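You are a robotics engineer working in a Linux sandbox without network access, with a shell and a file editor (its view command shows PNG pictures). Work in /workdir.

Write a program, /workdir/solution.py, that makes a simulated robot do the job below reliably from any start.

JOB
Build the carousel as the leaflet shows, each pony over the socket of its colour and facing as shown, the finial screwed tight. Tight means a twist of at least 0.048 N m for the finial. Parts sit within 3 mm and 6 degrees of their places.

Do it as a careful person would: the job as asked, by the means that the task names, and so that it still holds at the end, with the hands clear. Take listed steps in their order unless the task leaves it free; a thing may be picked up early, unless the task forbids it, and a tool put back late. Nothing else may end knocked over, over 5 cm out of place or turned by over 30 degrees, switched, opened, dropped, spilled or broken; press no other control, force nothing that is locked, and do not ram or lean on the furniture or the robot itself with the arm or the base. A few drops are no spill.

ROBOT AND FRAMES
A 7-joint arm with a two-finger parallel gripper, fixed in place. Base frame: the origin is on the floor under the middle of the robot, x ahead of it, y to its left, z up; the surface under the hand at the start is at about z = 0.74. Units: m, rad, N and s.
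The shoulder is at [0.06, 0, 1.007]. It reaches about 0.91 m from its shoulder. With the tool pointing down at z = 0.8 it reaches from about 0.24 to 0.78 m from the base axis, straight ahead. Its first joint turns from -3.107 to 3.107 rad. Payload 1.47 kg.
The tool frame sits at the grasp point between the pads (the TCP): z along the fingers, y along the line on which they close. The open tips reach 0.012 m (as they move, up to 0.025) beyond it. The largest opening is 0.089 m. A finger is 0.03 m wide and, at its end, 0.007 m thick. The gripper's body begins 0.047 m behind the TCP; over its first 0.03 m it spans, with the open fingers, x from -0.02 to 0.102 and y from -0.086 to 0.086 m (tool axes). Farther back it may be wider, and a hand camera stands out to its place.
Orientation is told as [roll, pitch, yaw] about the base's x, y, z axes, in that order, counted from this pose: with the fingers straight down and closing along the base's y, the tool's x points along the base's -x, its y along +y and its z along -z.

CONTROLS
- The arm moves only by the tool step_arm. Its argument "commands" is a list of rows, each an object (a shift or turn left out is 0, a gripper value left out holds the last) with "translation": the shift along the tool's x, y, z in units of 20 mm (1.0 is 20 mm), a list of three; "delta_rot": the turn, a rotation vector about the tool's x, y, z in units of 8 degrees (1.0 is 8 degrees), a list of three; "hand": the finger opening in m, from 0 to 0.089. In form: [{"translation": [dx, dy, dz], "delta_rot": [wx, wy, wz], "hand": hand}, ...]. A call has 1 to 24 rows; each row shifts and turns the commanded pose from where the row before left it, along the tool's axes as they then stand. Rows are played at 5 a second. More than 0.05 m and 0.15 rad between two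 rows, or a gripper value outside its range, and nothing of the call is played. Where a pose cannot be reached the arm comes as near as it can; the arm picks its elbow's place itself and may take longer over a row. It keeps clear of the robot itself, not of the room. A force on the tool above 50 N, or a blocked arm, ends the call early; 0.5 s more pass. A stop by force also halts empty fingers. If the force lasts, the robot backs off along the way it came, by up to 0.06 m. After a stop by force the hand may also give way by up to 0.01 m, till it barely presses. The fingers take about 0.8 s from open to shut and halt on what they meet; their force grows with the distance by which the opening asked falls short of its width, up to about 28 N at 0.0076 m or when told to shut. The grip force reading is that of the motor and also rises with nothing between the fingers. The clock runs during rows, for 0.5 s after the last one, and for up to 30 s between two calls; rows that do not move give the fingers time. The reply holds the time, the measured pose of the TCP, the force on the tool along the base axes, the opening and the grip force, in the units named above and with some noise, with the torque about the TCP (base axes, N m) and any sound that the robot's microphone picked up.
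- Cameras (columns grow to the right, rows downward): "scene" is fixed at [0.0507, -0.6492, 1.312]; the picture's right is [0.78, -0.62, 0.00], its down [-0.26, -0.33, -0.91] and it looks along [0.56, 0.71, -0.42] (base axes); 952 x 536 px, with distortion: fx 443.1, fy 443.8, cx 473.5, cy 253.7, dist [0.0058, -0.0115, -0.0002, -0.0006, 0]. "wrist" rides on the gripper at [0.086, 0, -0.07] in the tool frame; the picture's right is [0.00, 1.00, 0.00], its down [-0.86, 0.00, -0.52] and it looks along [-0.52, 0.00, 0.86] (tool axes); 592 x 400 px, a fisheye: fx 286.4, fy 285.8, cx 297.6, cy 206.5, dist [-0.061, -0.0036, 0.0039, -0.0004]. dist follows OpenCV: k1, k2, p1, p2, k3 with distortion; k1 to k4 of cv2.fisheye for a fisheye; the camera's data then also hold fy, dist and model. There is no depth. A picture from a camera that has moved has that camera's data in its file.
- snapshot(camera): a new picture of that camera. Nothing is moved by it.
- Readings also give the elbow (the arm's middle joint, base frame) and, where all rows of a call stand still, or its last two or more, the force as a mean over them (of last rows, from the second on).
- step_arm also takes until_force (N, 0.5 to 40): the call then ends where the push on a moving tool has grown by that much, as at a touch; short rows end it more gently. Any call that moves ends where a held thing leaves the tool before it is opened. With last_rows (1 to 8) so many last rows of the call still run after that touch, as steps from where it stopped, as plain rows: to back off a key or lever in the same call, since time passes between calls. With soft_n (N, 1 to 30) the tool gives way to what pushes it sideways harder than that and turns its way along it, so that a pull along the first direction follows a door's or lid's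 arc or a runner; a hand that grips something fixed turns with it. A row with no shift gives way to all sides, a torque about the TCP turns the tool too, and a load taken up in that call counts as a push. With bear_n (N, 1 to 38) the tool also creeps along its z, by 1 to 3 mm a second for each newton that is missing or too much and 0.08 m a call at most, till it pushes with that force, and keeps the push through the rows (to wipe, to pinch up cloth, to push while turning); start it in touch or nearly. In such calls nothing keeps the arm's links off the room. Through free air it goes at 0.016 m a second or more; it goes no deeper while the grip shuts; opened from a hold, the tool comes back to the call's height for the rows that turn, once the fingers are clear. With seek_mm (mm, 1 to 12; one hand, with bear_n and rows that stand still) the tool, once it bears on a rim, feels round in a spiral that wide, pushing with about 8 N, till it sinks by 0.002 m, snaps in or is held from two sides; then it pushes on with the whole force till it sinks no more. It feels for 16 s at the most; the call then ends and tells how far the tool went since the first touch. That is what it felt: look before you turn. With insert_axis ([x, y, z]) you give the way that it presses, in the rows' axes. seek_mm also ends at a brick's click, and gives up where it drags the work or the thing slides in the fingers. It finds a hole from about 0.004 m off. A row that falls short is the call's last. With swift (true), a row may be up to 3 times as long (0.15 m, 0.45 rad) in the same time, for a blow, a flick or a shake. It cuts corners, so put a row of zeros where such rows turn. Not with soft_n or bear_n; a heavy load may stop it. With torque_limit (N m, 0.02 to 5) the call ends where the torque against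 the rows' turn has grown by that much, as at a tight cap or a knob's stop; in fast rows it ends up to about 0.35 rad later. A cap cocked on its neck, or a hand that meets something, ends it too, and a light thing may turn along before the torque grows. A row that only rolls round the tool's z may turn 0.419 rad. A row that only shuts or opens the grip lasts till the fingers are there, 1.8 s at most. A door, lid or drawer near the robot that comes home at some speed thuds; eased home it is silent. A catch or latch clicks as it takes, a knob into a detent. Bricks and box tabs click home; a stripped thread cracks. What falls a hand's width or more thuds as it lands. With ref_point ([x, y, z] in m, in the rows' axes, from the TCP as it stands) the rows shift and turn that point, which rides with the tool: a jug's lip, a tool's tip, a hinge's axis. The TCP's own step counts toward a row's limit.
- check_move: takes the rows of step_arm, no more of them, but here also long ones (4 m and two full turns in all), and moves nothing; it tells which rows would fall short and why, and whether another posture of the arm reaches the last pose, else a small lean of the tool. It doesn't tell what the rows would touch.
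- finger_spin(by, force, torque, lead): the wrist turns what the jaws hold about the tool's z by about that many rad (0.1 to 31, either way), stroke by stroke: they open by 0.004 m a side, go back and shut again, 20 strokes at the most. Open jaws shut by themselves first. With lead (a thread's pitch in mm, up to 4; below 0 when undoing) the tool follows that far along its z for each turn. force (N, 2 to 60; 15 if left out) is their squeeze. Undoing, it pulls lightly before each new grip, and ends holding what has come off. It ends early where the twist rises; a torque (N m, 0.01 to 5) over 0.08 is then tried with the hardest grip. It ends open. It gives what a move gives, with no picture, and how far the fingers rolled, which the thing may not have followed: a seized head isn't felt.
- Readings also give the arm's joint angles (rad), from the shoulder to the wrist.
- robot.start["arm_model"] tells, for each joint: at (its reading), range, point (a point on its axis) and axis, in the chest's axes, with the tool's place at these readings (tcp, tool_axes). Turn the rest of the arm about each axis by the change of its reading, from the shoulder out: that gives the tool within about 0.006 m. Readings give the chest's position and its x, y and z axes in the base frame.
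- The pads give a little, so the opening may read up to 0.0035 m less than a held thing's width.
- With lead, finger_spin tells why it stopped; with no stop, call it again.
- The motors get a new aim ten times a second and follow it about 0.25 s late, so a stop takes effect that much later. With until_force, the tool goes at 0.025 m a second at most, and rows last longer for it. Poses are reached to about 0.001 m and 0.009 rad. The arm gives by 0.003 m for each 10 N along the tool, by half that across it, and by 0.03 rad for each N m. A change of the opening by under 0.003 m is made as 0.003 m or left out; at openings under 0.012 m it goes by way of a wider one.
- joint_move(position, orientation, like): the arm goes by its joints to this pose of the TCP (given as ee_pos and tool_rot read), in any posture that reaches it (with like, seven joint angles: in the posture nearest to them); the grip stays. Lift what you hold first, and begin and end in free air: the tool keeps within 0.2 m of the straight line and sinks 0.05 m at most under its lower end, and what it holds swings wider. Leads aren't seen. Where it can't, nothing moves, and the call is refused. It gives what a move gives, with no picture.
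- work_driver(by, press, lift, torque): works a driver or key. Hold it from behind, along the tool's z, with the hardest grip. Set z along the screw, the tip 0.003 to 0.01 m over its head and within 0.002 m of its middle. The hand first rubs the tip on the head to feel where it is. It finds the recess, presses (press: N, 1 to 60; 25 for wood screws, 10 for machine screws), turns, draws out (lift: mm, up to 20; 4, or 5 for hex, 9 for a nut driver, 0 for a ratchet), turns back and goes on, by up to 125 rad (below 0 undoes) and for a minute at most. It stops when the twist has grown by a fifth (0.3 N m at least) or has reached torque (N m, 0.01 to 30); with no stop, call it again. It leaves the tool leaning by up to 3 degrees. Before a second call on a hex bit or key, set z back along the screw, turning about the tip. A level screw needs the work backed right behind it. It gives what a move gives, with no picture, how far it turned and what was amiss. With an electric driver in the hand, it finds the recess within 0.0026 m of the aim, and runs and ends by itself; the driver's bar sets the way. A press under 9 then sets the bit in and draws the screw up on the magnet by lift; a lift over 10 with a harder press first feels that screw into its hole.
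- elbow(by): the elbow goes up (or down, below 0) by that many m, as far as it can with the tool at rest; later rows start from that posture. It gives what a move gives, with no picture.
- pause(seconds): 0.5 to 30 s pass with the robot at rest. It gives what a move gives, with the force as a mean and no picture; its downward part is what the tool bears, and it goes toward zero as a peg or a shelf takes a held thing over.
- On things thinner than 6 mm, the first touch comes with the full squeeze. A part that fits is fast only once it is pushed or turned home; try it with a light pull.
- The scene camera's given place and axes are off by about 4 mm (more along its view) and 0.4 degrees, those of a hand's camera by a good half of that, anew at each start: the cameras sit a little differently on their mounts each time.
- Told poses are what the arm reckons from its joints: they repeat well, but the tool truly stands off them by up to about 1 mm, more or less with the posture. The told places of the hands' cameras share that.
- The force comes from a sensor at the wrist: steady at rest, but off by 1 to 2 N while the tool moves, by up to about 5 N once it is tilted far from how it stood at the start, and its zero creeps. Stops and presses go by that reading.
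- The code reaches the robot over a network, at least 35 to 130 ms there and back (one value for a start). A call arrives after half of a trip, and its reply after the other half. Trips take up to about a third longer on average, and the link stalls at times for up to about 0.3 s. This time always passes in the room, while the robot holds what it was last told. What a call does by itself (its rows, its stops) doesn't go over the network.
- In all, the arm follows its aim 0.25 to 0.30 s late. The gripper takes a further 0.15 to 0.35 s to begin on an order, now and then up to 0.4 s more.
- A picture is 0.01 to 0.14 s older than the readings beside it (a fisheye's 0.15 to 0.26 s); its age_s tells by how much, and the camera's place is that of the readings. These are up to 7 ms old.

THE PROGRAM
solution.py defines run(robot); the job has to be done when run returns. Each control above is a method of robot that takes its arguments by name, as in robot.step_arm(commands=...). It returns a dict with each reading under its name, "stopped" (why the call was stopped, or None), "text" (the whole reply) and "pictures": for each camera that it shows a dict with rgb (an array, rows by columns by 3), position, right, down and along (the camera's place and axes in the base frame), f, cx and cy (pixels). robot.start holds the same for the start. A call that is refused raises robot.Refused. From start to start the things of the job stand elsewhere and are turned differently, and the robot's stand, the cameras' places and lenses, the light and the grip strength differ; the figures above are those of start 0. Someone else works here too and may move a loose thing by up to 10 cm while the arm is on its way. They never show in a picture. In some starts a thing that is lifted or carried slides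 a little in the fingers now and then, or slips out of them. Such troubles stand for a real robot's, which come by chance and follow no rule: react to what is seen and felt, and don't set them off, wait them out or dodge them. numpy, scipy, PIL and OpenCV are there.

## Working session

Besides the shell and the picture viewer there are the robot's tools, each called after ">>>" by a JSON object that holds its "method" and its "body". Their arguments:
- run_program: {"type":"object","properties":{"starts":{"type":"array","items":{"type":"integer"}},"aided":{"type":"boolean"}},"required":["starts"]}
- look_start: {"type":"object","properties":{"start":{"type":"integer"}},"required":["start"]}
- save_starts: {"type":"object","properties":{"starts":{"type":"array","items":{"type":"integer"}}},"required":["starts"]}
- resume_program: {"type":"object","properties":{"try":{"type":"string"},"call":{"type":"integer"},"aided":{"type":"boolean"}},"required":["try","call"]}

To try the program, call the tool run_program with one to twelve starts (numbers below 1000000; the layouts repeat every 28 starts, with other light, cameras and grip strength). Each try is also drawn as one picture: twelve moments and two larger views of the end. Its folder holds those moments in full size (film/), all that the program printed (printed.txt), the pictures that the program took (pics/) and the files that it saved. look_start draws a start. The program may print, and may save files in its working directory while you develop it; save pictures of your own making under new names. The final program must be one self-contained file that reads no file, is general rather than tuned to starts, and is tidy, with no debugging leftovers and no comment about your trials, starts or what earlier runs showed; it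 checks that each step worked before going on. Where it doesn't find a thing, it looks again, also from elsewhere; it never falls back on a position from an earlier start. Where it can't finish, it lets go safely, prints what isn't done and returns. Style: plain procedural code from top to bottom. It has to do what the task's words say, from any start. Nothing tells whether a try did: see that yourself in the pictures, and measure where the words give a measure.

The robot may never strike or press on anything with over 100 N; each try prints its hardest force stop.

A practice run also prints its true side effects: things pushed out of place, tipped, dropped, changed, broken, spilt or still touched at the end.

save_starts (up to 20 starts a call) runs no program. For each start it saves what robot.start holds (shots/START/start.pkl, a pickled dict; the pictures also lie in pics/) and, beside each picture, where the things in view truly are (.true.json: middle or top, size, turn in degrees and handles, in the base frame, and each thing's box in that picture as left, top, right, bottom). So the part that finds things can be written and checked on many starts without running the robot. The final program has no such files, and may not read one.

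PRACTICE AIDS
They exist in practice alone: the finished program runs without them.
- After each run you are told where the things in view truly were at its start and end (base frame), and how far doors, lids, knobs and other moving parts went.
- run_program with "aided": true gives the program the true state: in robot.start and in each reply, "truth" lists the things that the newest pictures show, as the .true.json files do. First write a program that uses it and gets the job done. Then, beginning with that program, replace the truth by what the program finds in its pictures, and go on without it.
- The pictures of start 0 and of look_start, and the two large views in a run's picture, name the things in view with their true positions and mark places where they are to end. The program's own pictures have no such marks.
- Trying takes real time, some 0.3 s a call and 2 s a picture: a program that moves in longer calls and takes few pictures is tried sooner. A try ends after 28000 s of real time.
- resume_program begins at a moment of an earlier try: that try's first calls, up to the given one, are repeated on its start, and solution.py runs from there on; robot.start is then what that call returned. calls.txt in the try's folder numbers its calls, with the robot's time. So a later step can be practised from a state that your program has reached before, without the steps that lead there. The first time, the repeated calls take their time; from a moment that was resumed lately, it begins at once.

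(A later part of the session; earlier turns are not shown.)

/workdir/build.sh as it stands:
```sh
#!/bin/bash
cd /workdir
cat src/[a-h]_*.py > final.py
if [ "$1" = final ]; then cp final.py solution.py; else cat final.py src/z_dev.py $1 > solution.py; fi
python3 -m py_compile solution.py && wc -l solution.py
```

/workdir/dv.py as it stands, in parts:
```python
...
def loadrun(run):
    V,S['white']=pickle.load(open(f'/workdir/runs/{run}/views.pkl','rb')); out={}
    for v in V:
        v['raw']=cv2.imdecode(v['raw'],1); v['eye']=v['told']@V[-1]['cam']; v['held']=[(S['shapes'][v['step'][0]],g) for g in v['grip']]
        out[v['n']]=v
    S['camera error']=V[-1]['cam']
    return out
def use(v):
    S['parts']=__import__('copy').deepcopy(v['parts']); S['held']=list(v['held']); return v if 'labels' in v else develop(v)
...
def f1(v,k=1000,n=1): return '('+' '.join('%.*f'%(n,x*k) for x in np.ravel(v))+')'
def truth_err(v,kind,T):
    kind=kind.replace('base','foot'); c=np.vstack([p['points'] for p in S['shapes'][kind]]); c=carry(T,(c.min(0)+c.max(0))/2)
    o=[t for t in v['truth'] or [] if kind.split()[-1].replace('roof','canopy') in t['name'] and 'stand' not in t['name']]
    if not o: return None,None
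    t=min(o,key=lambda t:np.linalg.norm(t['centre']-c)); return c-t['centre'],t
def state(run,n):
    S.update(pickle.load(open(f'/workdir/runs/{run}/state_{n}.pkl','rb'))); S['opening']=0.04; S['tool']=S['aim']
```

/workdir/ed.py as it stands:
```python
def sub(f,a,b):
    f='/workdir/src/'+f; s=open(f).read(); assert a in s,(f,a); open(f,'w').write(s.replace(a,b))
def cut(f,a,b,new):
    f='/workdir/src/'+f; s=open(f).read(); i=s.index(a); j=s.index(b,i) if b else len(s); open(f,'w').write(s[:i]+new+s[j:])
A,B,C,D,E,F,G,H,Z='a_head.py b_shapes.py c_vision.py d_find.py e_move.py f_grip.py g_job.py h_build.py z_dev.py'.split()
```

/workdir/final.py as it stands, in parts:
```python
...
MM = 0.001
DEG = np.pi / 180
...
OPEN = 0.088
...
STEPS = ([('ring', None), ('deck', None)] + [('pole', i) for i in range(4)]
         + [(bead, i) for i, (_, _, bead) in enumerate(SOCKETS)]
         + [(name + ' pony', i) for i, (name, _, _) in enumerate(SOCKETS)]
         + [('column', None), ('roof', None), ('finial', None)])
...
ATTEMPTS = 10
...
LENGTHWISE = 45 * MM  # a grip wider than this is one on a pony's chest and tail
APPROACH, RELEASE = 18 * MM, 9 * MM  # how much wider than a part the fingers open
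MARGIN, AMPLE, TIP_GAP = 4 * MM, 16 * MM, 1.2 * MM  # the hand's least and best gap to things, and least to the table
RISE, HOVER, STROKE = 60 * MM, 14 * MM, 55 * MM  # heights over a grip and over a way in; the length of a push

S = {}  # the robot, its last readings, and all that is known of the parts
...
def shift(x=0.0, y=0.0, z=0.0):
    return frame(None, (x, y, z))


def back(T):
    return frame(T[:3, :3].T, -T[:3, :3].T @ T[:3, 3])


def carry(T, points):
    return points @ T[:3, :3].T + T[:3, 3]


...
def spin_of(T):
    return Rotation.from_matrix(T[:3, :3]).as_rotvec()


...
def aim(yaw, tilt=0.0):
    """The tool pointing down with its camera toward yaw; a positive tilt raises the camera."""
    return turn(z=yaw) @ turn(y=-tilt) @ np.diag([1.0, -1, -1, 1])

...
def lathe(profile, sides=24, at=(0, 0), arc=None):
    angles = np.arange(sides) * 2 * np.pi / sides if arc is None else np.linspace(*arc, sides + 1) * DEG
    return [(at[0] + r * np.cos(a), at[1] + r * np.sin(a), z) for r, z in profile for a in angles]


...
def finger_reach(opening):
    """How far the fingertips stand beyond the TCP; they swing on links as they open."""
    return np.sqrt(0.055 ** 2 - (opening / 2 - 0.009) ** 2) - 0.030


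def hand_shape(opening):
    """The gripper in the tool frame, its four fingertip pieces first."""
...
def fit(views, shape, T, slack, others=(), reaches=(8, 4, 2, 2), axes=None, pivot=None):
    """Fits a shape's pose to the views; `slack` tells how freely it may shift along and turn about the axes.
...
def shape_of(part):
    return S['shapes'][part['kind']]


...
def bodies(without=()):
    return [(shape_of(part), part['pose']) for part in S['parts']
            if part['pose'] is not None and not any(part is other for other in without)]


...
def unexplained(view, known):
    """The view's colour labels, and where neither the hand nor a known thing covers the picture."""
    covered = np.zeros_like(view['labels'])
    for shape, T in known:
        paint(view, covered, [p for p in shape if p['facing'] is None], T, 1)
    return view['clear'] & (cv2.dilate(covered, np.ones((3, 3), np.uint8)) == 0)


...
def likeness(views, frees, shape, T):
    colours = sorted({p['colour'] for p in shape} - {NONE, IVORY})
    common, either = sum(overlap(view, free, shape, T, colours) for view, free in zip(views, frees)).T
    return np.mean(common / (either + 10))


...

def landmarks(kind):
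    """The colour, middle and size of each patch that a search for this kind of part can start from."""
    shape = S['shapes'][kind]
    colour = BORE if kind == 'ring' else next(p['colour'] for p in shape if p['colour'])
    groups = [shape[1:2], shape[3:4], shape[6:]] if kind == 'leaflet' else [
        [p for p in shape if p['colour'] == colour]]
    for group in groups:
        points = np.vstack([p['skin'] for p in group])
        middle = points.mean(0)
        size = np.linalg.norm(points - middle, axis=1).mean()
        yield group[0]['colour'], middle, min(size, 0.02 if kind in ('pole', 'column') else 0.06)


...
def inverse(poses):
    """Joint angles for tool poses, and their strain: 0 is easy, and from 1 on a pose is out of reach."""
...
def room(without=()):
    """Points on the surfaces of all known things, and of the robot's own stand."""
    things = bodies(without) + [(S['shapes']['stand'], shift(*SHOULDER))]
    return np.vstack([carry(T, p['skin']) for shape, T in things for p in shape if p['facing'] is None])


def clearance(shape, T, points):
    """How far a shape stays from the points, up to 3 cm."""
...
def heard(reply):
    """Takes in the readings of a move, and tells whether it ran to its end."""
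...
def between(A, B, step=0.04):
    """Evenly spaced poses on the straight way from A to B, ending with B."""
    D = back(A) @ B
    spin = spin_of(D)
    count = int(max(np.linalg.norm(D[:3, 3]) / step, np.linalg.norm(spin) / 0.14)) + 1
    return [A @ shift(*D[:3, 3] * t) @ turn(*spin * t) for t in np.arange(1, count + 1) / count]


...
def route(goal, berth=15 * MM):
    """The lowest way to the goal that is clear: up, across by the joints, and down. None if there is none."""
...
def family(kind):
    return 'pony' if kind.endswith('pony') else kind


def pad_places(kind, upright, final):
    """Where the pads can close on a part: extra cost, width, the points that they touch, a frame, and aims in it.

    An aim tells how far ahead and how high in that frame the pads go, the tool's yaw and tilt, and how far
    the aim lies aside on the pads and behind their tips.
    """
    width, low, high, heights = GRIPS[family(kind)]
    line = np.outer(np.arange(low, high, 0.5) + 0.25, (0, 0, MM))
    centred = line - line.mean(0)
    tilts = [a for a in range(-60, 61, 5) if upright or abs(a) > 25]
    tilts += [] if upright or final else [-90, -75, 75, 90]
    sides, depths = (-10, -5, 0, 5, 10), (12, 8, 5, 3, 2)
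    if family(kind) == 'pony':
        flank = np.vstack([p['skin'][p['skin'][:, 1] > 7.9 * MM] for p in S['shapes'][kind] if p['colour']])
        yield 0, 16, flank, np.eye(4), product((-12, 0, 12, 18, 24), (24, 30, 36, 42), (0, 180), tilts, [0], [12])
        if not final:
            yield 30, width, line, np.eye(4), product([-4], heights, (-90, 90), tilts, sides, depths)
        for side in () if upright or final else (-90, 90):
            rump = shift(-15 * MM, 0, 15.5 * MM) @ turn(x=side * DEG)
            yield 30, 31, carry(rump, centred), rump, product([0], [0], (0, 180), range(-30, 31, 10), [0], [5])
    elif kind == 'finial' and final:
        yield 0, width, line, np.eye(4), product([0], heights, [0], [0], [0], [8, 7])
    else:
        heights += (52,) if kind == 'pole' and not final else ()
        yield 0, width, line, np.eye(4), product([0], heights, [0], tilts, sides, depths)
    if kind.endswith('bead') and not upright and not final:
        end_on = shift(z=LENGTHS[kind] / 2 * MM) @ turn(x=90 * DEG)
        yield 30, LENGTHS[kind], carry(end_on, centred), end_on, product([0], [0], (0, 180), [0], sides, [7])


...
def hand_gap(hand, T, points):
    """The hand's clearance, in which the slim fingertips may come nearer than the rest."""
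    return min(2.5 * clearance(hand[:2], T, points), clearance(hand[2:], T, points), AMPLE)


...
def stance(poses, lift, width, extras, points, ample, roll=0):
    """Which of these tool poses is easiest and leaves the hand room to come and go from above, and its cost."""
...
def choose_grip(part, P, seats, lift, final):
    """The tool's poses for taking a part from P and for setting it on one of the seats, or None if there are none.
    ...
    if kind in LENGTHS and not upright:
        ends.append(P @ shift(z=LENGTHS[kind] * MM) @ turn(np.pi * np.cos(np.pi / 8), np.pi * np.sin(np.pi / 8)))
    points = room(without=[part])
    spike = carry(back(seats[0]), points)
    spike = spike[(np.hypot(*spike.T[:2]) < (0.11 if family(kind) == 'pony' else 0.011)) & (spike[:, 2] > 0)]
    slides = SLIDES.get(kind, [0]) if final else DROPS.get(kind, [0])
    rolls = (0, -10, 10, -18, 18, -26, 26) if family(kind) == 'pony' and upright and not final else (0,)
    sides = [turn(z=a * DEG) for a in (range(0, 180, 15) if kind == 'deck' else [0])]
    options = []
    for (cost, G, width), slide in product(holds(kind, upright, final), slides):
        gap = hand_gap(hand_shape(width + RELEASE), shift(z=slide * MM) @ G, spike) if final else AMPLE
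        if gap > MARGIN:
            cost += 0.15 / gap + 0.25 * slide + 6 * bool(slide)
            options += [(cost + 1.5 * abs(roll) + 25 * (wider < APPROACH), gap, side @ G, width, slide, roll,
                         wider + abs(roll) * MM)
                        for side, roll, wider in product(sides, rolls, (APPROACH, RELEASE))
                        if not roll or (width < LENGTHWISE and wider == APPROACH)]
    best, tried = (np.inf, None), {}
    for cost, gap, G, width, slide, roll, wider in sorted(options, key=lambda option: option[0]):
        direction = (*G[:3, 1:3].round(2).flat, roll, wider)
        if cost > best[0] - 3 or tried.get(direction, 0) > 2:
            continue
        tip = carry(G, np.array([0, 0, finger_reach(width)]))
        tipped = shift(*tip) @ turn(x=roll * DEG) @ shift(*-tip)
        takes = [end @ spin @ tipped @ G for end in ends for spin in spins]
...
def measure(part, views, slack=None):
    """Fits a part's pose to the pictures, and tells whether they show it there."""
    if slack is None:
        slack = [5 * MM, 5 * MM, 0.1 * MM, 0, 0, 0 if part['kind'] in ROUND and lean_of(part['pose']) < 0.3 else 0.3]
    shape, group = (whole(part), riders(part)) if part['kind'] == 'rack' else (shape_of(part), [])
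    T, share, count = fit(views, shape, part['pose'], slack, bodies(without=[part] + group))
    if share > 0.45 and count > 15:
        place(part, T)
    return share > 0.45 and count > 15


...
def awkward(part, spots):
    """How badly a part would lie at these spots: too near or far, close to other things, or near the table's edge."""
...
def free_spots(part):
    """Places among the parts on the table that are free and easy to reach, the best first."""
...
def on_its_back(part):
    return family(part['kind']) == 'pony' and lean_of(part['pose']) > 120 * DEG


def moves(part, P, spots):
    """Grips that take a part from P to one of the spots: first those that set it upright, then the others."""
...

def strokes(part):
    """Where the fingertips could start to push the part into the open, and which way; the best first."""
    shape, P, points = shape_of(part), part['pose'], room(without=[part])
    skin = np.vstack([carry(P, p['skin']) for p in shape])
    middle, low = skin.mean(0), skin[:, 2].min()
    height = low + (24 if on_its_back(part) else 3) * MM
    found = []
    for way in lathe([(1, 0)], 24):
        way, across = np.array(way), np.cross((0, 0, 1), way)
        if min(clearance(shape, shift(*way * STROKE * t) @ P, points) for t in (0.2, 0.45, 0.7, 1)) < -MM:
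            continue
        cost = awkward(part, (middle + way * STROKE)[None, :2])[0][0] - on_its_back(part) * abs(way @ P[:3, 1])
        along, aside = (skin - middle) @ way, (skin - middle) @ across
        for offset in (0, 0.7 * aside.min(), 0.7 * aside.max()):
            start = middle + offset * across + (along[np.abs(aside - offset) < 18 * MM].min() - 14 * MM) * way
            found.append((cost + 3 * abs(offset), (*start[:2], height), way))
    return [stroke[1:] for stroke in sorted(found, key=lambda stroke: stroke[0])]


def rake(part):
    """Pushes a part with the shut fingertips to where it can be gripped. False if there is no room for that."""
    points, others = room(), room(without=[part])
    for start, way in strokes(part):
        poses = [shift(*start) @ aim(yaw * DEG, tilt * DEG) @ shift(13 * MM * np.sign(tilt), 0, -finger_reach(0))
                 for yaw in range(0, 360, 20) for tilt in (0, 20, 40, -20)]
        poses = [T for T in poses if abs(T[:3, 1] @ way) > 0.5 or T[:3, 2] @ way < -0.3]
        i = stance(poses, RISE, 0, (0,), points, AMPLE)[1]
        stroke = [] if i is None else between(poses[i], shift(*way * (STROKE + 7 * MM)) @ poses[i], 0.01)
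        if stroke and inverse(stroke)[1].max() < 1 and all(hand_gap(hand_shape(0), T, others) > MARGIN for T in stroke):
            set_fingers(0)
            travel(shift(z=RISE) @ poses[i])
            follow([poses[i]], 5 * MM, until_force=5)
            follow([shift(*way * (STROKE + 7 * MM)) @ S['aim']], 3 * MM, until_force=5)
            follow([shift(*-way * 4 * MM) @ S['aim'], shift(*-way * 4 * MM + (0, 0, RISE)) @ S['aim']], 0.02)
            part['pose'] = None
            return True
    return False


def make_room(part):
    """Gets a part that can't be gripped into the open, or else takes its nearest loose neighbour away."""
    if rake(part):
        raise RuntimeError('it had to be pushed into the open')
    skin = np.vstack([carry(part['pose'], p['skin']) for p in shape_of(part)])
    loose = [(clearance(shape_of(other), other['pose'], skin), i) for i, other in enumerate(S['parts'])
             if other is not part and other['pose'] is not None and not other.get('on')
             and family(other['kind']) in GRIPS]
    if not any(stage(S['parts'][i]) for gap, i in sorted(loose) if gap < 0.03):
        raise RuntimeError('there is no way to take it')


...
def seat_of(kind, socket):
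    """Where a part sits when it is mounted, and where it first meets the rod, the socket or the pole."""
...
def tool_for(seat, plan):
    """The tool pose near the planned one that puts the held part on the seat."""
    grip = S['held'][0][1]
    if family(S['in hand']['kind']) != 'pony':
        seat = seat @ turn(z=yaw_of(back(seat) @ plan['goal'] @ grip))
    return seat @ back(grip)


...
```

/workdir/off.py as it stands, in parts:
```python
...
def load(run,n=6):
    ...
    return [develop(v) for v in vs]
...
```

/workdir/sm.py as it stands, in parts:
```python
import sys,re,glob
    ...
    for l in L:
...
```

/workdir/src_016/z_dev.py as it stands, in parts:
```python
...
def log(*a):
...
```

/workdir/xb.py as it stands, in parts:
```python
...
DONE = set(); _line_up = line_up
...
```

View /workdir/v/a.png

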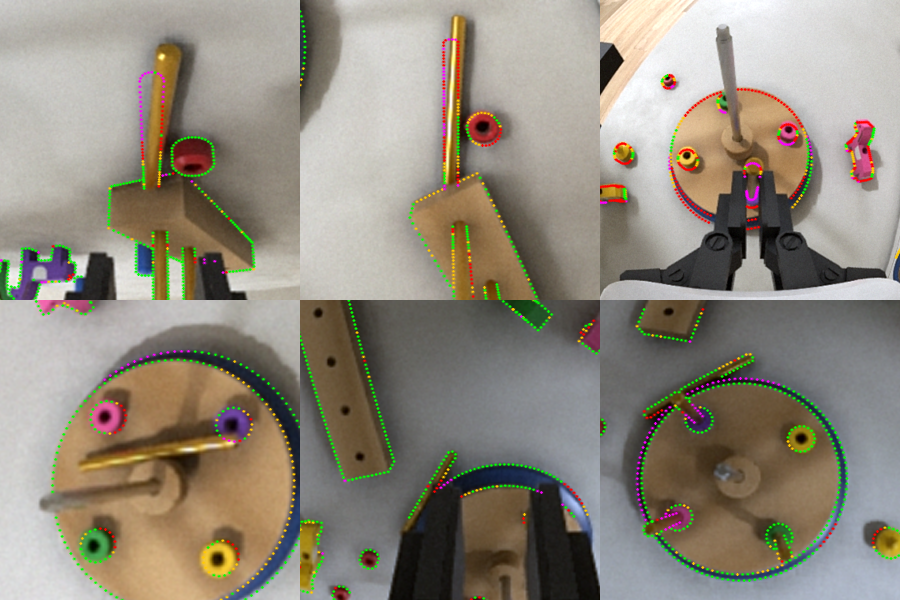

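```bash
cd /workdir && python3 - <<'E'
from ed import *
sub(G,"""    T, share, count = fit(views, shape, part['pose'], slack, bodies(without=[part] + group))
    if share""","""    known = bodies(without=[part] + group)
    T, share, count = fit(views, shape, part['pose'], slack, known)
    if part['kind'] == 'pole':
        T, share, count = fit(views, shape, lengthwise(views, shape, T, known), slack, known, (4, 2, 2))
    if share""")
sub(D,"def landmarks(kind):","""def lengthwise(views, shape, T, known):
    \"\"\"Slides a lying pole to where its colour is; its outline alone hardly tells where it ends.\"\"\"
    frees = [unexplained(view, known) for view in views]
    return max((T @ shift(z=along * MM) for along in sorted(range(-30, 31), key=abs)),
               key=lambda pose: likeness(views, frees, shape, pose))


def landmarks(kind):""")
sub(A,"APPROACH, RELEASE = 18 * MM, 9 * MM  # how","APPROACH, RELEASE, NARROW = 18 * MM, 9 * MM, 5 * MM  # how")
sub(A,"RISE, HOVER, STROKE = 60 * MM, 14 * MM, 55 * MM  # heights over a grip and over a way in; the length of a push","RISE, HOVER = 60 * MM, 14 * MM  # heights over a grip and over a way in\nSTROKES = (55 * MM, 28 * MM)  # how far a part that can't be gripped is pushed")
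sub(F,"""            options += [(cost + 1.5 * abs(roll) + 25 * (wider < APPROACH), gap, side @ G, width, slide, roll,
                         wider + abs(roll) * MM)
                        for side, roll, wider in product(sides, rolls, (APPROACH, RELEASE))
""","""            options += [(cost + 1.5 * abs(roll) + 25 * rank, gap, side @ G, width, slide, roll, wider + abs(roll) * MM)
                        for side, roll, (rank, wider) in product(sides, rolls, enumerate(openings))
""")
sub(F,"    options = []\n","    openings = (APPROACH, RELEASE) if upright else (APPROACH, RELEASE, NARROW)\n    options = []\n")
cut(H,"def strokes(part):","def make_room","""def strokes(part):
    \"\"\"Where the fingertips could start to push the part into the open, which way and how far; the best first.\"\"\"
    shape, P, points = shape_of(part), part['pose'], room(without=[part])
    skin = np.vstack([carry(P, p['skin']) for p in shape])
    middle, low = skin.mean(0), skin[:, 2].min()
    height = low + (24 if on_its_back(part) else 3) * MM
    found = []
    for way, length in product(np.array(lathe([(1, 0)], 36)), STROKES):
        if min(clearance(shape, shift(*way * length * t) @ P, points) for t in (0.2, 0.45, 0.7, 1)) < -2 * MM:
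            continue
        cost = awkward(part, (middle + way * length)[None, :2])[0][0] - on_its_back(part) * abs(way @ P[:3, 1])
        across = np.cross((0, 0, 1), way)
        along, aside = (skin - middle) @ way, (skin - middle) @ across
        for offset in (0, 0.7 * aside.min(), 0.7 * aside.max(), aside.min() - 4 * MM, aside.max() + 4 * MM):
            start = middle + offset * across + (along[np.abs(aside - offset) < 18 * MM].min() - 14 * MM) * way
            found.append((cost + 3 * abs(offset) - 5 * length, (*start[:2], height), way, length + 7 * MM))
    return [stroke[1:] for stroke in sorted(found, key=lambda stroke: stroke[0])]


def rake(part):
    \"\"\"Pushes a part with the shut fingertips to where it can be gripped. False if there is no room for that.\"\"\"
    points, others = room(), room(without=[part])
    for start, way, length in strokes(part):
        poses = [shift(*start) @ aim(yaw * DEG, tilt * DEG) @ shift(13 * MM * np.sign(tilt), 0, -finger_reach(0))
                 for yaw in range(0, 360, 20) for tilt in (0, 20, 40, -20)]
        poses = [T for T in poses if (abs(T[:3, 1] @ way) > 0.5 or T[:3, 2] @ way < -0.3)
                 and hand_gap(hand_shape(0), shift(*way * length) @ T, others) > MARGIN]
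        i = stance(poses, RISE, 0, (0,), points, AMPLE)[1] if poses else None
        stroke = [] if i is None else between(poses[i], shift(*way * length) @ poses[i], 0.01)
        if stroke and inverse(stroke)[1].max() < 1 and all(hand_gap(hand_shape(0), T, others) > MARGIN for T in stroke):
            set_fingers(0)
            travel(shift(z=RISE) @ poses[i])
            follow([poses[i]], 5 * MM, until_force=5)
            follow([shift(*way * length) @ S['aim']], 3 * MM, until_force=5)
            follow([shift(*-way * 4 * MM) @ S['aim'], shift(*-way * 4 * MM + (0, 0, RISE)) @ S['aim']], 0.02)
            part['pose'] = None
            return True
    return False


""")
E
cat off.py | head -12; cat > t25.py <<'E'
exec(open('dv.py').read())
V=loadrun('017_start12'); vs=[use(V[173]),use(V[178])]
part=[p for p in S['parts'] if p['kind']=='pole' and not p.get('on')][0]
print(measure(part,vs),f1(truth_err(V[178],'pole',part['pose'])[0]))
state('017_start15',276); part=[p for p in S['parts'] if p['kind']=='pole' and not p.get('on')][0]
seat,entry=seat_of('pole',3); t=time.time()
p=choose_grip(part,part['pose'],[seat],0.026,True); print(p and (p['open'],f1((back(p['take'])@p['pose'])[:3,3])),time.time()-t)
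p=next(moves(part,part['pose'],free_spots(part)),None); print(p and (p['open'],f1((back(p['take'])@p['pose'])[:3,3]),p['take'][2,:3]),time.time()-t)
def set_fingers(o): pass
def travel(T): print('travel',f1(T[:3,3]),T[:3,:3].round(2).tolist()); S['aim']=T
def follow(P,*a,**k): print(f1(P[-1][:3,3])); S['aim']=P[-1]
print(f1(part['pose'][:3,3]),part['pose'][:3,2]); print(rake(part),time.time()-t)
E
python3 t25.py
```

```text
import pickle, sys, time, glob, os
for f in ('a_head','b_shapes','c_vision','d_find','e_move','f_grip'): exec(compile(open(f'/workdir/src/{f}.py').read(),f,'exec'))
import lib
from mont import mont
np.set_printoptions(suppress=True,precision=2,linewidth=200)
S.update(hands={},held=[],parts=[],shapes=part_shapes()); S['camera error']=np.eye(4)
PAL=np.array([(128,128,128),(0,0,255),(255,0,0),(0,200,0),(0,255,255),(200,100,255),(160,0,120),(60,130,190),(0,0,0),(255,255,255),(30,30,30)],np.uint8)
def load(run,n=6):
    V=pickle.load(open(f'/workdir/runs/{run}/views.pkl','rb')); S['camera error']=np.eye(4); S['parts']=[]
    vs=[new_view(p,T,0.0889) for t,p,T in V]; S['white']=table_white(vs[:n])
    return [develop(v) for v in vs]
def overlay(view,items,scale=2,crop=None):
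True (-0.1 0.5 -0.0)
None 1.2330806255340576
None 19.62265372276306
(580.1 -52.6 744.0) [ 0.72  0.69 -0.  ]
travel (670.7 20.2 829.9) [[-0.13, 0.98, -0.11], [0.75, 0.17, 0.63], [0.64, 0.0, -0.77]]
(670.7 20.2 769.9)
(630.9 -27.3 769.9)
(633.5 -24.3 829.9)
True 22.74469256401062
```

```bash
cd /workdir && python3 - <<'E'
from ed import *
sub(F,"        heights += (52,) if kind == 'pole' and not final else ()\n","        if kind == 'pole' and not upright:\n            heights += (98,) if final else (98, 52)\n")
E
python3 t25.py | head -3
cat > xc.py <<'E'

RNG = np.random.default_rng(); DONE = set(); _line_up = line_up
def drop_early(goal):
    way = route(goal, 25 * MM) or route(goal)
    way = [p for a, b in zip([S['aim']] + way, way) for p in between(a, b, 0.02)]
    run_ = np.cumsum([np.linalg.norm(a[:3, 3] - b[:3, 3]) for a, b in zip([S['aim']] + way, way)])
    k = max(1, min(int(np.searchsorted(run_, RNG.uniform(0, 0.22))), len(way) - 6))
    follow(way[:k])
    ds = [back(A) @ B for A, B in zip(way[k - 1:], way[k:k + 3])] or [np.eye(4)]
    rows = [{'translation': (D[:3, 3] / 0.02).tolist(), 'delta_rot': (spin_of(D) / (8 * DEG)).tolist(), 'hand': min(S['opening'] + 0.012, OPEN)} for D in ds]
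    log('  DROP at', f1((S['aim'] @ S['held'][0][1])[:3, 3], n=0))
    S['held'] = []
    heard(S['robot'].step_arm(commands=rows)); S['aim'] = S['tool']
    raise RuntimeError('dropped on purpose')
COUNT = {}
def line_up(kind, socket, plan):
    if (kind, socket) not in DONE and family(kind).split()[-1] in CHANCE and RNG.random() < CHANCE[family(kind).split()[-1]]:
        DONE.add((kind, socket)); drop_early(shift(z=HOVER) @ tool_for(seat_of(kind, socket)[1], plan))
    DONE.add((kind, socket)); _line_up(kind, socket, plan)
_restock = restock
def restock():
    n0 = len(VIEWS); _restock(); T = {}
    for v in VIEWS[n0:]:
        for t in v['truth'] or []:
            if 'pole' in t['name'] and 'stand' not in t['name'] and t['tilt'] > 8: T[tuple(t['centre'])] = t['tilt']
    log('  FALLEN', [(f1(c, n=0), t) for c, t in T.items()])
CHANCE = {'pole': 1}; STEPS = STEPS[:6]; ATTEMPTS = 5
E
./build.sh xc.py
```

```text
True (-0.1 0.5 -0.0)
(0.017, '(53.0 0.0 97.8)') 1.9074034690856934
None 25.26390504837036
1623 solution.py
```

>>> {"method": "run_program", "body": {"starts": [18,19,20,23,24,25], "aided": true}}

```text
start 18: the program ran to its end; ended at 744 s after 397 calls; force stops 0; side effects: none; picture: runs/018_start18/film.png
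truly, at the start (base frame, m): carousel foot middle [0.435, 0.339, 0.84], turned 52.0 degrees; bearing ring middle [0.201, 0.371, 0.744], turned -61.0 degrees; carousel deck middle [0.289, 0.493, 0.757], turned -32.0 degrees; carousel pole middle [0.646, 0.334, 0.797], turned -46.0 degrees; short bead middle [0.424, 0.132, 0.746], turned -67.0 degrees; wooden pony middle [0.748, 0.13, 0.768], turned -170.0 degrees; carousel pole middle [0.677, 0.303, 0.797], turned -46.0 degrees; long bead middle [0.515, 0.489, 0.754], turned 99.0 degrees; wooden pony middle [0.593, 0.121, 0.768], turned 75.0 degrees; carousel pole middle [0.708, 0.272, 0.797], turned -46.0 degrees; short bead middle [0.617, 0.015, 0.746], turned -60.0 degrees; wooden pony middle [0.531, -0.024, 0.768], turned 138.0 degrees; carousel pole middle [0.739, 0.24, 0.797], turned -46.0 degrees; long bead middle [0.529, 0.232, 0.754], turned 120.0 degrees; wooden pony middle [0.509, 0.159, 0.768], turned -67.0 degrees; striped column middle [0.474, 0.636, 0.781], turned 145.0 degrees
truly, at the end (base frame, m): carousel foot middle [0.434, 0.34, 0.84], turned 53.0 degrees; carousel deck middle [0.434, 0.34, 0.783], turned 83.0 degrees; carousel pole middle [0.428, 0.285, 0.827], turned -76.0 degrees; short bead middle [0.424, 0.132, 0.746], turned -67.0 degrees; wooden pony middle [0.748, 0.13, 0.768], turned -170.0 degrees; carousel pole middle [0.379, 0.347, 0.827], turned 42.0 degrees; long bead middle [0.515, 0.489, 0.754], turned 99.0 degrees; wooden pony middle [0.593, 0.121, 0.768], turned 75.0 degrees; carousel pole middle [0.493, 0.336, 0.827], turned 50.0 degrees; short bead middle [0.617, 0.015, 0.746], turned -60.0 degrees; wooden pony middle [0.531, -0.024, 0.768], turned 138.0 degrees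; carousel pole middle [0.441, 0.396, 0.827], turned 117.0 degrees; long bead middle [0.529, 0.232, 0.754], turned 120.0 degrees; wooden pony middle [0.509, 0.159, 0.768], turned -67.0 degrees; striped column middle [0.474, 0.636, 0.781], turned 145.0 degrees; striped canopy middle [0.146, 0.566, 0.765], turned -40.0 degrees
pole: dropped on purpose
pole: dropped on purpose
pole: dropped on purpose
pole: dropped on purpose
The carousel is built and the finial is tight.

start 19: the program ran to its end; ended at 868 s after 457 calls; force stops 0; side effects: none; picture: runs/018_start19/film.png
truly, at the start (base frame, m): carousel foot middle [0.411, 0.388, 0.84], turned -123.0 degrees; bearing ring middle [0.238, 0.493, 0.744], turned -25.0 degrees; carousel deck middle [0.362, 0.671, 0.757], turned 3.0 degrees; carousel pole middle [0.634, 0.367, 0.797], turned -55.0 degrees; short bead middle [0.427, 0.207, 0.746], turned -136.0 degrees; wooden pony middle [0.607, 0.2, 0.768], turned 156.0 degrees; carousel pole middle [0.66, 0.331, 0.797], turned -55.0 degrees; long bead middle [0.576, 0.489, 0.754], turned 136.0 degrees; wooden pony middle [0.563, 0.113, 0.768], turned -7.0 degrees; carousel pole middle [0.685, 0.295, 0.797], turned -55.0 degrees; short bead middle [0.527, 0.307, 0.746], turned 84.0 degrees; wooden pony middle [0.348, 0.232, 0.768], turned -86.0 degrees; carousel pole middle [0.71, 0.259, 0.797], turned -55.0 degrees; long bead middle [0.469, 0.246, 0.754], turned 6.0 degrees; wooden pony middle [0.466, 0.126, 0.768], turned -162.0 degrees; striped column middle [0.15, 0.754, 0.781], turned 175.0 degrees
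truly, at the end (base frame, m): carousel foot middle [0.411, 0.388, 0.84], turned -123.0 degrees; carousel deck middle [0.411, 0.388, 0.783], turned 74.0 degrees; carousel pole middle [0.396, 0.334, 0.827], turned 3.0 degrees; short bead middle [0.427, 0.207, 0.746], turned -136.0 degrees; wooden pony middle [0.607, 0.2, 0.768], turned 156.0 degrees; carousel pole middle [0.357, 0.402, 0.827], turned -66.0 degrees; long bead middle [0.576, 0.489, 0.754], turned 136.0 degrees; wooden pony middle [0.563, 0.113, 0.768], turned -7.0 degrees; carousel pole middle [0.426, 0.442, 0.827], turned -173.0 degrees; short bead middle [0.527, 0.307, 0.746], turned 84.0 degrees; wooden pony middle [0.348, 0.232, 0.768], turned -86.0 degrees; carousel pole middle [0.466, 0.373, 0.827], turned -72.0 degrees; long bead middle [0.469, 0.246, 0.754], turned 6.0 degrees; wooden pony middle [0.466, 0.126, 0.768], turned -162.0 degrees; striped column middle [0.15, 0.754, 0.781], turned 175.0 degrees; striped canopy middle [0.093, 0.612, 0.765], turned 55.0 degrees
pole: dropped on purpose
pole: dropped on purpose
pole: dropped on purpose
pole: dropped on purpose
pole: the hand met something
The carousel is built and the finial is tight.

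start 20: the program ran to its end; ended at 887 s after 522 calls; force stops 0; side effects: none; picture: runs/018_start20/film.png
truly, at the start (base frame, m): carousel foot middle [0.508, -0.006, 0.84], turned -84.0 degrees; bearing ring middle [0.347, 0.074, 0.744], turned 43.0 degrees; carousel deck middle [0.537, 0.216, 0.757], turned -99.0 degrees; carousel pole middle [0.618, -0.14, 0.797], turned -89.0 degrees; short bead middle [0.549, -0.272, 0.746], turned -103.0 degrees; wooden pony middle [0.421, -0.267, 0.768], turned -25.0 degrees; carousel pole middle [0.618, -0.184, 0.797], turned -89.0 degrees; long bead middle [0.719, 0.081, 0.754], turned -167.0 degrees; wooden pony middle [0.71, -0.222, 0.768], turned -147.0 degrees; carousel pole middle [0.619, -0.228, 0.797], turned -89.0 degrees; short bead middle [0.695, -0.079, 0.746], turned -158.0 degrees; wooden pony middle [0.498, -0.177, 0.768], turned 136.0 degrees; carousel pole middle [0.619, -0.272, 0.797], turned -89.0 degrees; long bead middle [0.69, -0.369, 0.754], turned 17.0 degrees; wooden pony middle [0.334, -0.097, 0.768], turned 97.0 degrees; striped column middle [0.712, 0.313, 0.781], turned 89.0 degrees
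truly, at the end (base frame, m): carousel foot middle [0.506, -0.005, 0.84], turned -85.0 degrees; carousel deck middle [0.506, -0.005, 0.783], turned -146.0 degrees; carousel pole middle [0.539, -0.051, 0.827], turned -10.0 degrees; short bead middle [0.549, -0.272, 0.746], turned -103.0 degrees; wooden pony middle [0.421, -0.267, 0.768], turned -25.0 degrees; carousel pole middle [0.459, -0.037, 0.827], turned -15.0 degrees; long bead middle [0.719, 0.081, 0.754], turned -167.0 degrees; wooden pony middle [0.71, -0.222, 0.768], turned -147.0 degrees; carousel pole middle [0.552, 0.026, 0.827], turned 21.0 degrees; short bead middle [0.758, -0.075, 0.746], turned -154.0 degrees; wooden pony middle [0.498, -0.177, 0.768], turned 136.0 degrees; carousel pole middle [0.472, 0.039, 0.827], turned -90.0 degrees; long bead middle [0.69, -0.369, 0.754], turned 17.0 degrees; wooden pony middle [0.334, -0.097, 0.768], turned 97.0 degrees; striped column middle [0.712, 0.313, 0.781], turned 89.0 degrees; striped canopy middle [0.483, 0.493, 0.765], turned -95.0 degrees
deck: it is not where it was
pole: dropped on purpose
pole: dropped on purpose
pole: dropped on purpose
pole: it slipped from the fingers
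The carousel is built and the finial is tight.

start 23: the program ran to its end; ended at 639 s after 384 calls; force stops 0; side effects: none; picture: runs/018_start23/film.png
truly, at the start (base frame, m): carousel foot middle [0.479, 0.11, 0.84], turned -90.0 degrees; bearing ring middle [0.278, 0.174, 0.744], turned -59.0 degrees; carousel deck middle [0.476, 0.335, 0.757], turned -67.0 degrees; carousel pole middle [0.585, -0.063, 0.797], turned -92.0 degrees; short bead middle [0.715, -0.191, 0.746], turned -151.0 degrees; wooden pony middle [0.475, -0.044, 0.768], turned -138.0 degrees; carousel pole middle [0.583, -0.107, 0.797], turned -92.0 degrees; long bead middle [0.526, -0.114, 0.754], turned -144.0 degrees; wooden pony middle [0.383, -0.138, 0.768], turned 38.0 degrees; carousel pole middle [0.581, -0.151, 0.797], turned -92.0 degrees; short bead middle [0.381, -0.045, 0.746], turned 23.0 degrees; wooden pony middle [0.424, -0.225, 0.768], turned -44.0 degrees; carousel pole middle [0.579, -0.195, 0.797], turned -92.0 degrees; long bead middle [0.357, 0.134, 0.754], turned 3.0 degrees; wooden pony middle [0.324, 0.074, 0.768], turned 70.0 degrees; striped column middle [0.661, 0.307, 0.781], turned -153.0 degrees
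truly, at the end (base frame, m): carousel foot middle [0.476, 0.11, 0.84], turned -90.0 degrees; carousel deck middle [0.476, 0.11, 0.783], turned -127.0 degrees; carousel pole middle [0.521, 0.076, 0.827], turned -97.0 degrees; short bead middle [0.715, -0.191, 0.746], turned -151.0 degrees; wooden pony middle [0.472, -0.047, 0.768], turned -141.0 degrees; carousel pole middle [0.51, 0.154, 0.827], turned 28.0 degrees; long bead middle [0.526, -0.114, 0.754], turned -144.0 degrees; wooden pony middle [0.383, -0.138, 0.768], turned 38.0 degrees; carousel pole middle [0.442, 0.065, 0.827], turned 125.0 degrees; short bead middle [0.381, -0.045, 0.746], turned 23.0 degrees; wooden pony middle [0.424, -0.225, 0.768], turned -44.0 degrees; carousel pole middle [0.431, 0.143, 0.827], turned -70.0 degrees; long bead middle [0.357, 0.134, 0.754], turned 3.0 degrees; wooden pony middle [0.324, 0.074, 0.768], turned 70.0 degrees; striped column middle [0.661, 0.307, 0.781], turned -153.0 degrees; striped canopy middle [0.436, 0.601, 0.765], turned 78.0 degrees
pole: dropped on purpose
pole: dropped on purpose
pole: dropped on purpose
pole: dropped on purpose
The carousel is built and the finial is tight.

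start 24: the program ran to its end; ended at 863 s after 470 calls; force stops 0; side effects: none; picture: runs/018_start24/film.png
truly, at the start (base frame, m): carousel foot middle [0.504, 0.088, 0.84], turned 174.0 degrees; bearing ring middle [0.392, 0.227, 0.744], turned -67.0 degrees; carousel deck middle [0.523, 0.321, 0.757], turned -82.0 degrees; carousel pole middle [0.617, -0.059, 0.797], turned -118.0 degrees; short bead middle [0.367, -0.086, 0.746], turned -135.0 degrees; wooden pony middle [0.344, 0.057, 0.768], turned 45.0 degrees; carousel pole middle [0.596, -0.098, 0.797], turned -118.0 degrees; long bead middle [0.341, -0.157, 0.754], turned 29.0 degrees; wooden pony middle [0.281, 0.187, 0.768], turned 87.0 degrees; carousel pole middle [0.575, -0.137, 0.797], turned -118.0 degrees; short bead middle [0.298, -0.252, 0.746], turned 171.0 degrees; wooden pony middle [0.284, -0.031, 0.768], turned 71.0 degrees; carousel pole middle [0.554, -0.176, 0.797], turned -118.0 degrees; long bead middle [0.632, 0.018, 0.754], turned -128.0 degrees; wooden pony middle [0.465, -0.306, 0.768], turned 95.0 degrees; striped column middle [0.611, 0.493, 0.781], turned 169.0 degrees
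truly, at the end (base frame, m): carousel foot middle [0.504, 0.089, 0.84], turned 174.0 degrees; carousel deck middle [0.503, 0.089, 0.783], turned -138.0 degrees; carousel pole middle [0.541, 0.047, 0.827], turned 23.0 degrees; short bead middle [0.364, -0.087, 0.746], turned -140.0 degrees; wooden pony middle [0.344, 0.057, 0.768], turned 45.0 degrees; carousel pole middle [0.462, 0.051, 0.827], turned 143.0 degrees; long bead middle [0.341, -0.157, 0.754], turned 29.0 degrees; wooden pony middle [0.281, 0.187, 0.768], turned 87.0 degrees; carousel pole middle [0.466, 0.13, 0.827], turned 175.0 degrees; short bead middle [0.298, -0.252, 0.746], turned 171.0 degrees; wooden pony middle [0.284, -0.031, 0.768], turned 71.0 degrees; carousel pole middle [0.545, 0.126, 0.827], turned 38.0 degrees; long bead middle [0.632, 0.018, 0.754], turned -128.0 degrees; wooden pony middle [0.465, -0.306, 0.768], turned 95.0 degrees; striped column middle [0.611, 0.493, 0.781], turned 169.0 degrees; striped canopy middle [0.352, 0.472, 0.765], turned -88.0 degrees
pole: dropped on purpose
pole: dropped on purpose
pole: dropped on purpose
pole: dropped on purpose
The carousel is built and the finial is tight.

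start 25: the program ran to its end; ended at 901 s after 506 calls; force stops 0; side effects: none; picture: runs/018_start25/film.png
truly, at the start (base frame, m): carousel foot middle [0.447, 0.11, 0.84], turned 89.0 degrees; bearing ring middle [0.294, 0.181, 0.744], turned -161.0 degrees; carousel deck middle [0.555, 0.317, 0.757], turned -84.0 degrees; carousel pole middle [0.534, -0.067, 0.797], turned -79.0 degrees; short bead middle [0.328, -0.163, 0.746], turned 93.0 degrees; wooden pony middle [0.326, -0.054, 0.768], turned 99.0 degrees; carousel pole middle [0.542, -0.11, 0.797], turned -79.0 degrees; long bead middle [0.401, -0.272, 0.754], turned 32.0 degrees; wooden pony middle [0.407, -0.207, 0.768], turned 155.0 degrees; carousel pole middle [0.551, -0.153, 0.797], turned -79.0 degrees; short bead middle [0.643, 0.081, 0.746], turned -76.0 degrees; wooden pony middle [0.658, -0.17, 0.768], turned -155.0 degrees; carousel pole middle [0.56, -0.196, 0.797], turned -79.0 degrees; long bead middle [0.461, -0.098, 0.754], turned -69.0 degrees; wooden pony middle [0.615, -0.29, 0.768], turned -76.0 degrees; striped column middle [0.712, 0.398, 0.781], turned 94.0 degrees
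truly, at the end (base frame, m): carousel foot middle [0.445, 0.11, 0.84], turned 89.0 degrees; carousel deck middle [0.446, 0.11, 0.783], turned 48.0 degrees; carousel pole middle [0.404, 0.148, 0.827], turned -113.0 degrees; short bead middle [0.328, -0.163, 0.746], turned 93.0 degrees; wooden pony middle [0.326, -0.054, 0.768], turned 99.0 degrees; carousel pole middle [0.483, 0.152, 0.827], turned 1.0 degrees; long bead middle [0.401, -0.272, 0.754], turned 32.0 degrees; wooden pony middle [0.407, -0.207, 0.768], turned 155.0 degrees; carousel pole middle [0.408, 0.068, 0.827], turned -53.0 degrees; short bead middle [0.643, 0.081, 0.746], turned -76.0 degrees; wooden pony middle [0.658, -0.17, 0.768], turned -155.0 degrees; carousel pole middle [0.487, 0.073, 0.827], turned -33.0 degrees; long bead middle [0.461, -0.098, 0.754], turned -69.0 degrees; wooden pony middle [0.615, -0.29, 0.768], turned -76.0 degrees; striped column middle [0.712, 0.398, 0.781], turned 94.0 degrees; striped canopy middle [0.467, 0.51, 0.765], turned -67.0 degrees
pole: dropped on purpose
pole: it slipped from the fingers
pole: it slipped from the fingers
pole: dropped on purpose
pole: dropped on purpose
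pole: dropped on purpose
pole: it is not where it was
The carousel is built and the finial is tight.
```

```bash
cd /workdir && python3 sm.py 018 | cut -c1-60 | head -0; grep -h "FALLEN\|rake" runs/018*/log.txt | grep -v "90)\]$" | cut -c1-150; grep -B4 "met something" runs/018_start19/log.txt | cut -c1-170;  grep -B3 "not where" runs/018_start25/log.txt | cut -c1-170; cat > fin.py <<'E'
import pickle,glob,sys,numpy as np
for run in sys.argv[1].split(','):
  for d in sorted(glob.glob(f'/workdir/runs/{run}_start*')):
    V=pickle.load(open(d+'/views.pkl','rb'))[0]; out={}
    for v in V[-int(sys.argv[2]):]:
        tr=v['truth'] or []; deck=[t for t in tr if 'deck' in t['name']]
        if not deck: continue
        c=np.array(deck[0]['centre']); a=np.radians(deck[0]['yaw']+90); R=np.array([[np.cos(a),np.sin(a)],[-np.sin(a),np.cos(a)]])
        for t in tr:
            k=t['name'].split()[-1]
            if k not in('pole','pony','bead') or t['centre'][2]<0.79 or t['centre'][2]>0.835: continue
            p=R@(np.array(t['centre'])-c)[:2]*1000
            if np.hypot(*p)>70: continue
            i=round(np.arctan2(p[1],p[0])/(np.pi/2))%4; b=i*np.pi/2; q=np.array([[np.cos(b),np.sin(b)],[-np.sin(b),np.cos(b)]])@p-(56,3*(k=='pony'))
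            out[k,i]='%.1f/%d'%(np.hypot(*q),t['tilt'])
    print(d[-11:],' | '.join(k+' '+' '.join(out.get((k,i),'-') for i in range(4)) for k in('pole','bead','pony')))
E
python3 fin.py 013,016,017 12; python3 fin.py 018 3
```

```text
  FALLEN []
  FALLEN []
  FALLEN [('(573 329 762)', 83)]
  FALLEN [('(570 332 762)', 82)]
  FALLEN []
  FALLEN []
  FALLEN []
  FALLEN [('(511 -154 760)', 109)]
  FALLEN [('(416 -136 744)', 90), ('(499 -160 758)', 106)]
  FALLEN [('(550 -35 744)', 90), ('(462 52 827)', 180), ('(499 -160 758)', 106)]
  FALLEN []
  plan none 1.2s
  stageplan tilt 0 slide 0 org (-78 0 23) j7 (0.0 0.2) 3.0s
  #376 measure pole True 0.80 89 d (8.0 6.1 -0.0) 125.7 err(8.6 5.4 -18.0) tilt 83/90.0
  #378 step 9 6 at (604 348 790) e (0.5 -0.3 23.2) F (0.1 -0.2 0.2) w 25.7  stopped in row 6: the force on
!!! #379 pole the hand met something
STEP pole 3 #446 t=781 real=564
  plan tilt -40 slide 0 org (47 0 89) j7 (-2.5 0.5) 1.3s
  #453 measure pole False 0.45 120 d (1.3 1.2 -0.0) 0.5 err(0.6 -0.1 -0.0) tilt 90/90.0
!!! #453 pole it is not where it was
/013_start0 pole 0.4/0 0.7/0 0.7/0 0.8/0 | bead 0.4/0 0.4/0 0.7/0 0.8/0 | pony - - 0.3/0 -
013_start11 pole 0.9/0 0.5/0 0.5/0 0.6/1 | bead 0.8/0 0.5/0 0.5/0 0.6/0 | pony 1.4/0 - 0.4/0 0.7/0
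/013_start2 pole 0.6/0 0.7/0 0.8/0 0.7/0 | bead 0.6/0 0.8/0 0.8/0 0.7/0 | pony 1.5/0 0.7/0 0.7/0 1.0/0
/013_start3 pole - - - - | bead - - - - | pony - - - -
/013_start5 pole - - - - | bead - - - - | pony - - - -
/013_start9 pole 1.1/0 0.6/0 1.2/1 0.4/0 | bead 1.1/0 1.2/0 1.2/0 0.6/0 | pony 1.8/0 1.4/0 1.4/0 0.9/0
/016_start0 pole 1.8/2 3.9/3 1.2/0 0.3/0 | bead 0.8/0 1.7/0 1.2/0 0.9/0 | pony 1.5/0 2.7/0 1.5/0 0.5/0
016_start10 pole 0.4/0 0.7/0 1.0/0 0.8/0 | bead 0.4/0 0.4/0 0.8/0 0.4/0 | pony 0.9/0 0.9/0 1.1/0 0.4/0
016_start22 pole 0.9/0 0.9/0 1.1/0 0.2/0 | bead 0.9/0 0.9/0 1.1/0 0.9/0 | pony 0.7/0 0.7/0 1.7/0 1.4/0
/016_start6 pole 0.6/0 0.5/0 0.5/0 1.3/0 | bead 0.6/0 0.6/0 0.5/0 1.3/0 | pony 1.2/0 0.2/0 1.2/0 1.5/0
/016_start7 pole 1.5/1 0.5/0 1.5/1 0.5/0 | bead 0.5/0 1.0/0 0.5/0 0.5/0 | pony 1.6/0 1.3/0 1.7/0 1.0/0
/016_start8 pole 0.3/0 1.8/2 0.3/0 0.9/0 | bead 0.3/0 0.8/0 0.3/0 0.9/0 | pony 0.5/0 0.5/0 0.5/0 1.2/0
017_start12 pole 0.1/0 - 3.3/4 2.3/3 | bead - - - - | pony - - - -
017_start14 pole 0.7/1 0.8/0 0.8/180 0.7/0 | bead 0.8/0 0.8/0 0.8/0 0.7/0 | pony 1.5/0 0.8/0 0.8/0 0.7/0
017_start15 pole 0.8/0 - 0.7/0 0.7/0 | bead - - - - | pony - - - -
017_start17 pole 0.3/0 3.1/4 0.3/0 0.3/0 | bead 0.3/0 1.1/180 0.3/0 0.3/0 | pony 0.2/0 2.0/0 0.2/0 0.2/0
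018_start18 pole 0.6/0 1.0/0 4.4/4 0.5/0 | bead - - - - | pony - - - -
018_start19 pole 1.4/2 0.5/0 1.2/1 0.5/0 | bead - - - - | pony - - - -
018_start20 pole 1.7/3 0.5/180 3.6/5 0.9/0 | bead - - - - | pony - - - -
018_start23 pole 0.4/0 0.8/1 0.8/0 0.4/0 | bead - - - - | pony - - - -
018_start24 pole 0.7/180 0.6/0 0.8/0 0.8/180 | bead - - - - | pony - - - -
018_start25 pole 0.7/0 0.8/180 0.8/0 0.6/0 | bead - - - - | pony - - - -
```

```bash
cd /workdir && cat > hist.py <<'E'
import pickle,glob,sys,numpy as np
for d in sys.argv[1].split(','):
    V=pickle.load(open('/workdir/runs/'+d+'/views.pkl','rb'))[0]; H={i:[] for i in range(4)}
    for v in V:
        tr=v['truth'] or []; deck=[t for t in tr if 'deck' in t['name']]
        if not deck or deck[0]['centre'][2]<0.775 or not v['step']: continue
        c=np.array(deck[0]['centre']); a=np.radians(deck[0]['yaw']+90); R=np.array([[np.cos(a),np.sin(a)],[-np.sin(a),np.cos(a)]])
        for t in tr:
            if t['name']!='carousel pole' or not 0.82<t['centre'][2]<0.829: continue
            p=R@(np.array(t['centre'])-c)[:2]*1000
            if np.hypot(*p)>70: continue
            i=round(np.arctan2(p[1],p[0])/(np.pi/2))%4; tilt=min(t['tilt'],180-t['tilt'])
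            if not H[i] or H[i][-1][1]!=tilt: H[i].append((v['step'][0].split()[-1]+str(v['step'][1] if v['step'][1] is not None else ''),tilt))
    print(d,' || '.join(' '.join('%s:%d'%h for h in H[i]) for i in range(4)))
E
python3 hist.py 016_start0,016_start6,016_start7,016_start8,016_start10,016_start22,017_start14,017_start17,013_start2,013_start9,013_start11; grep -h "  #[0-9]* pole " runs/016_start0/log.txt runs/017_start17/log.txt | awk '{print $NF}' | tr '\n' ' '
```

```text
016_start0 pole2:0 pole3:1 bead0:0 pony2:2 || pole3:0 pony3:3 || pole0:1 pole2:0 pole3:1 bead0:0 pony0:1 pony1:0 || pole1:0 pole3:4 bead1:0
016_start6 pole2:0 pole3:4 bead0:0 pony2:1 pony3:0 || pole3:0 bead0:3 bead3:0 pony3:1 finial:0 || pole0:0 pole2:4 pole3:5 bead0:0 || pole1:1 pole2:3 bead0:1 bead1:0 pony1:2 roof:1 finial:0
016_start7 pole2:0 pole3:3 bead0:0 pony2:1 || pole3:0 || pole0:0 pole1:1 pole2:0 pole3:3 bead0:0 pony0:2 pony1:1 || pole1:1 pole2:0 pony1:1 pony2:0
016_start8 pole2:0 || pole3:0 pony3:3 finial:2 || pole0:1 pole1:0 || pole1:0 pole2:2 pole3:0 pony1:1 pony2:0
016_start10 pole2:1 pole3:0 pony2:1 pony3:0 || pole3:0 || pole0:0 pole2:1 pole3:0 || pole1:0
016_start22 pole2:0 pony2:1 pony3:0 || pole3:0 pony3:2 column:1 finial:0 || pole0:0 || pole1:0 pole2:1 pole3:0 pony1:1 pony2:0
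017_start14 pole2:0 pony2:1 pony2:2 finial:1 || pole3:0 || pole0:0 || pole1:0
017_start17 pole2:1 pole3:4 bead0:0 || pole3:1 bead1:0 pony3:3 finial:4 || pole0:0 pole3:4 bead0:0 || pole1:0 pole3:5 bead0:0
013_start2 pole2:0 pony2:1 column:0 || pole3:0 bead0:4 bead3:0 || pole0:1 pole1:0 pole2:1 pole3:4 bead0:0 || pole1:1 pole2:3 pole3:0
013_start9 pole2:0 pole3:3 bead0:0 pony2:1 finial:0 || pole3:0 bead2:1 bead3:0 pony3:1 finial:0 || pole0:1 pole1:0 pony0:2 pony3:1 || pole1:0 pony1:1 pony3:0
013_start11 pole2:0 || pole3:0 || pole0:3 pole1:0 || pole1:0 pony1:1
1/1.2 0/0.4 0/0.4 0/0.8 1/0.9 4/3.9 0/0.4 0/0.3 0/0.3 0/0.6 0/0.2 0/0.3 0/0.2 0/0.7 1/1.5 1/0.7 4/3.3 0/0.4 0/0.4 0/1.1 0/1.8 0/0.3 0/0.8 0/0.7 0/0.4 0/0.6 0/0.3 0/0.8 0/0.4 0/0.1 
```

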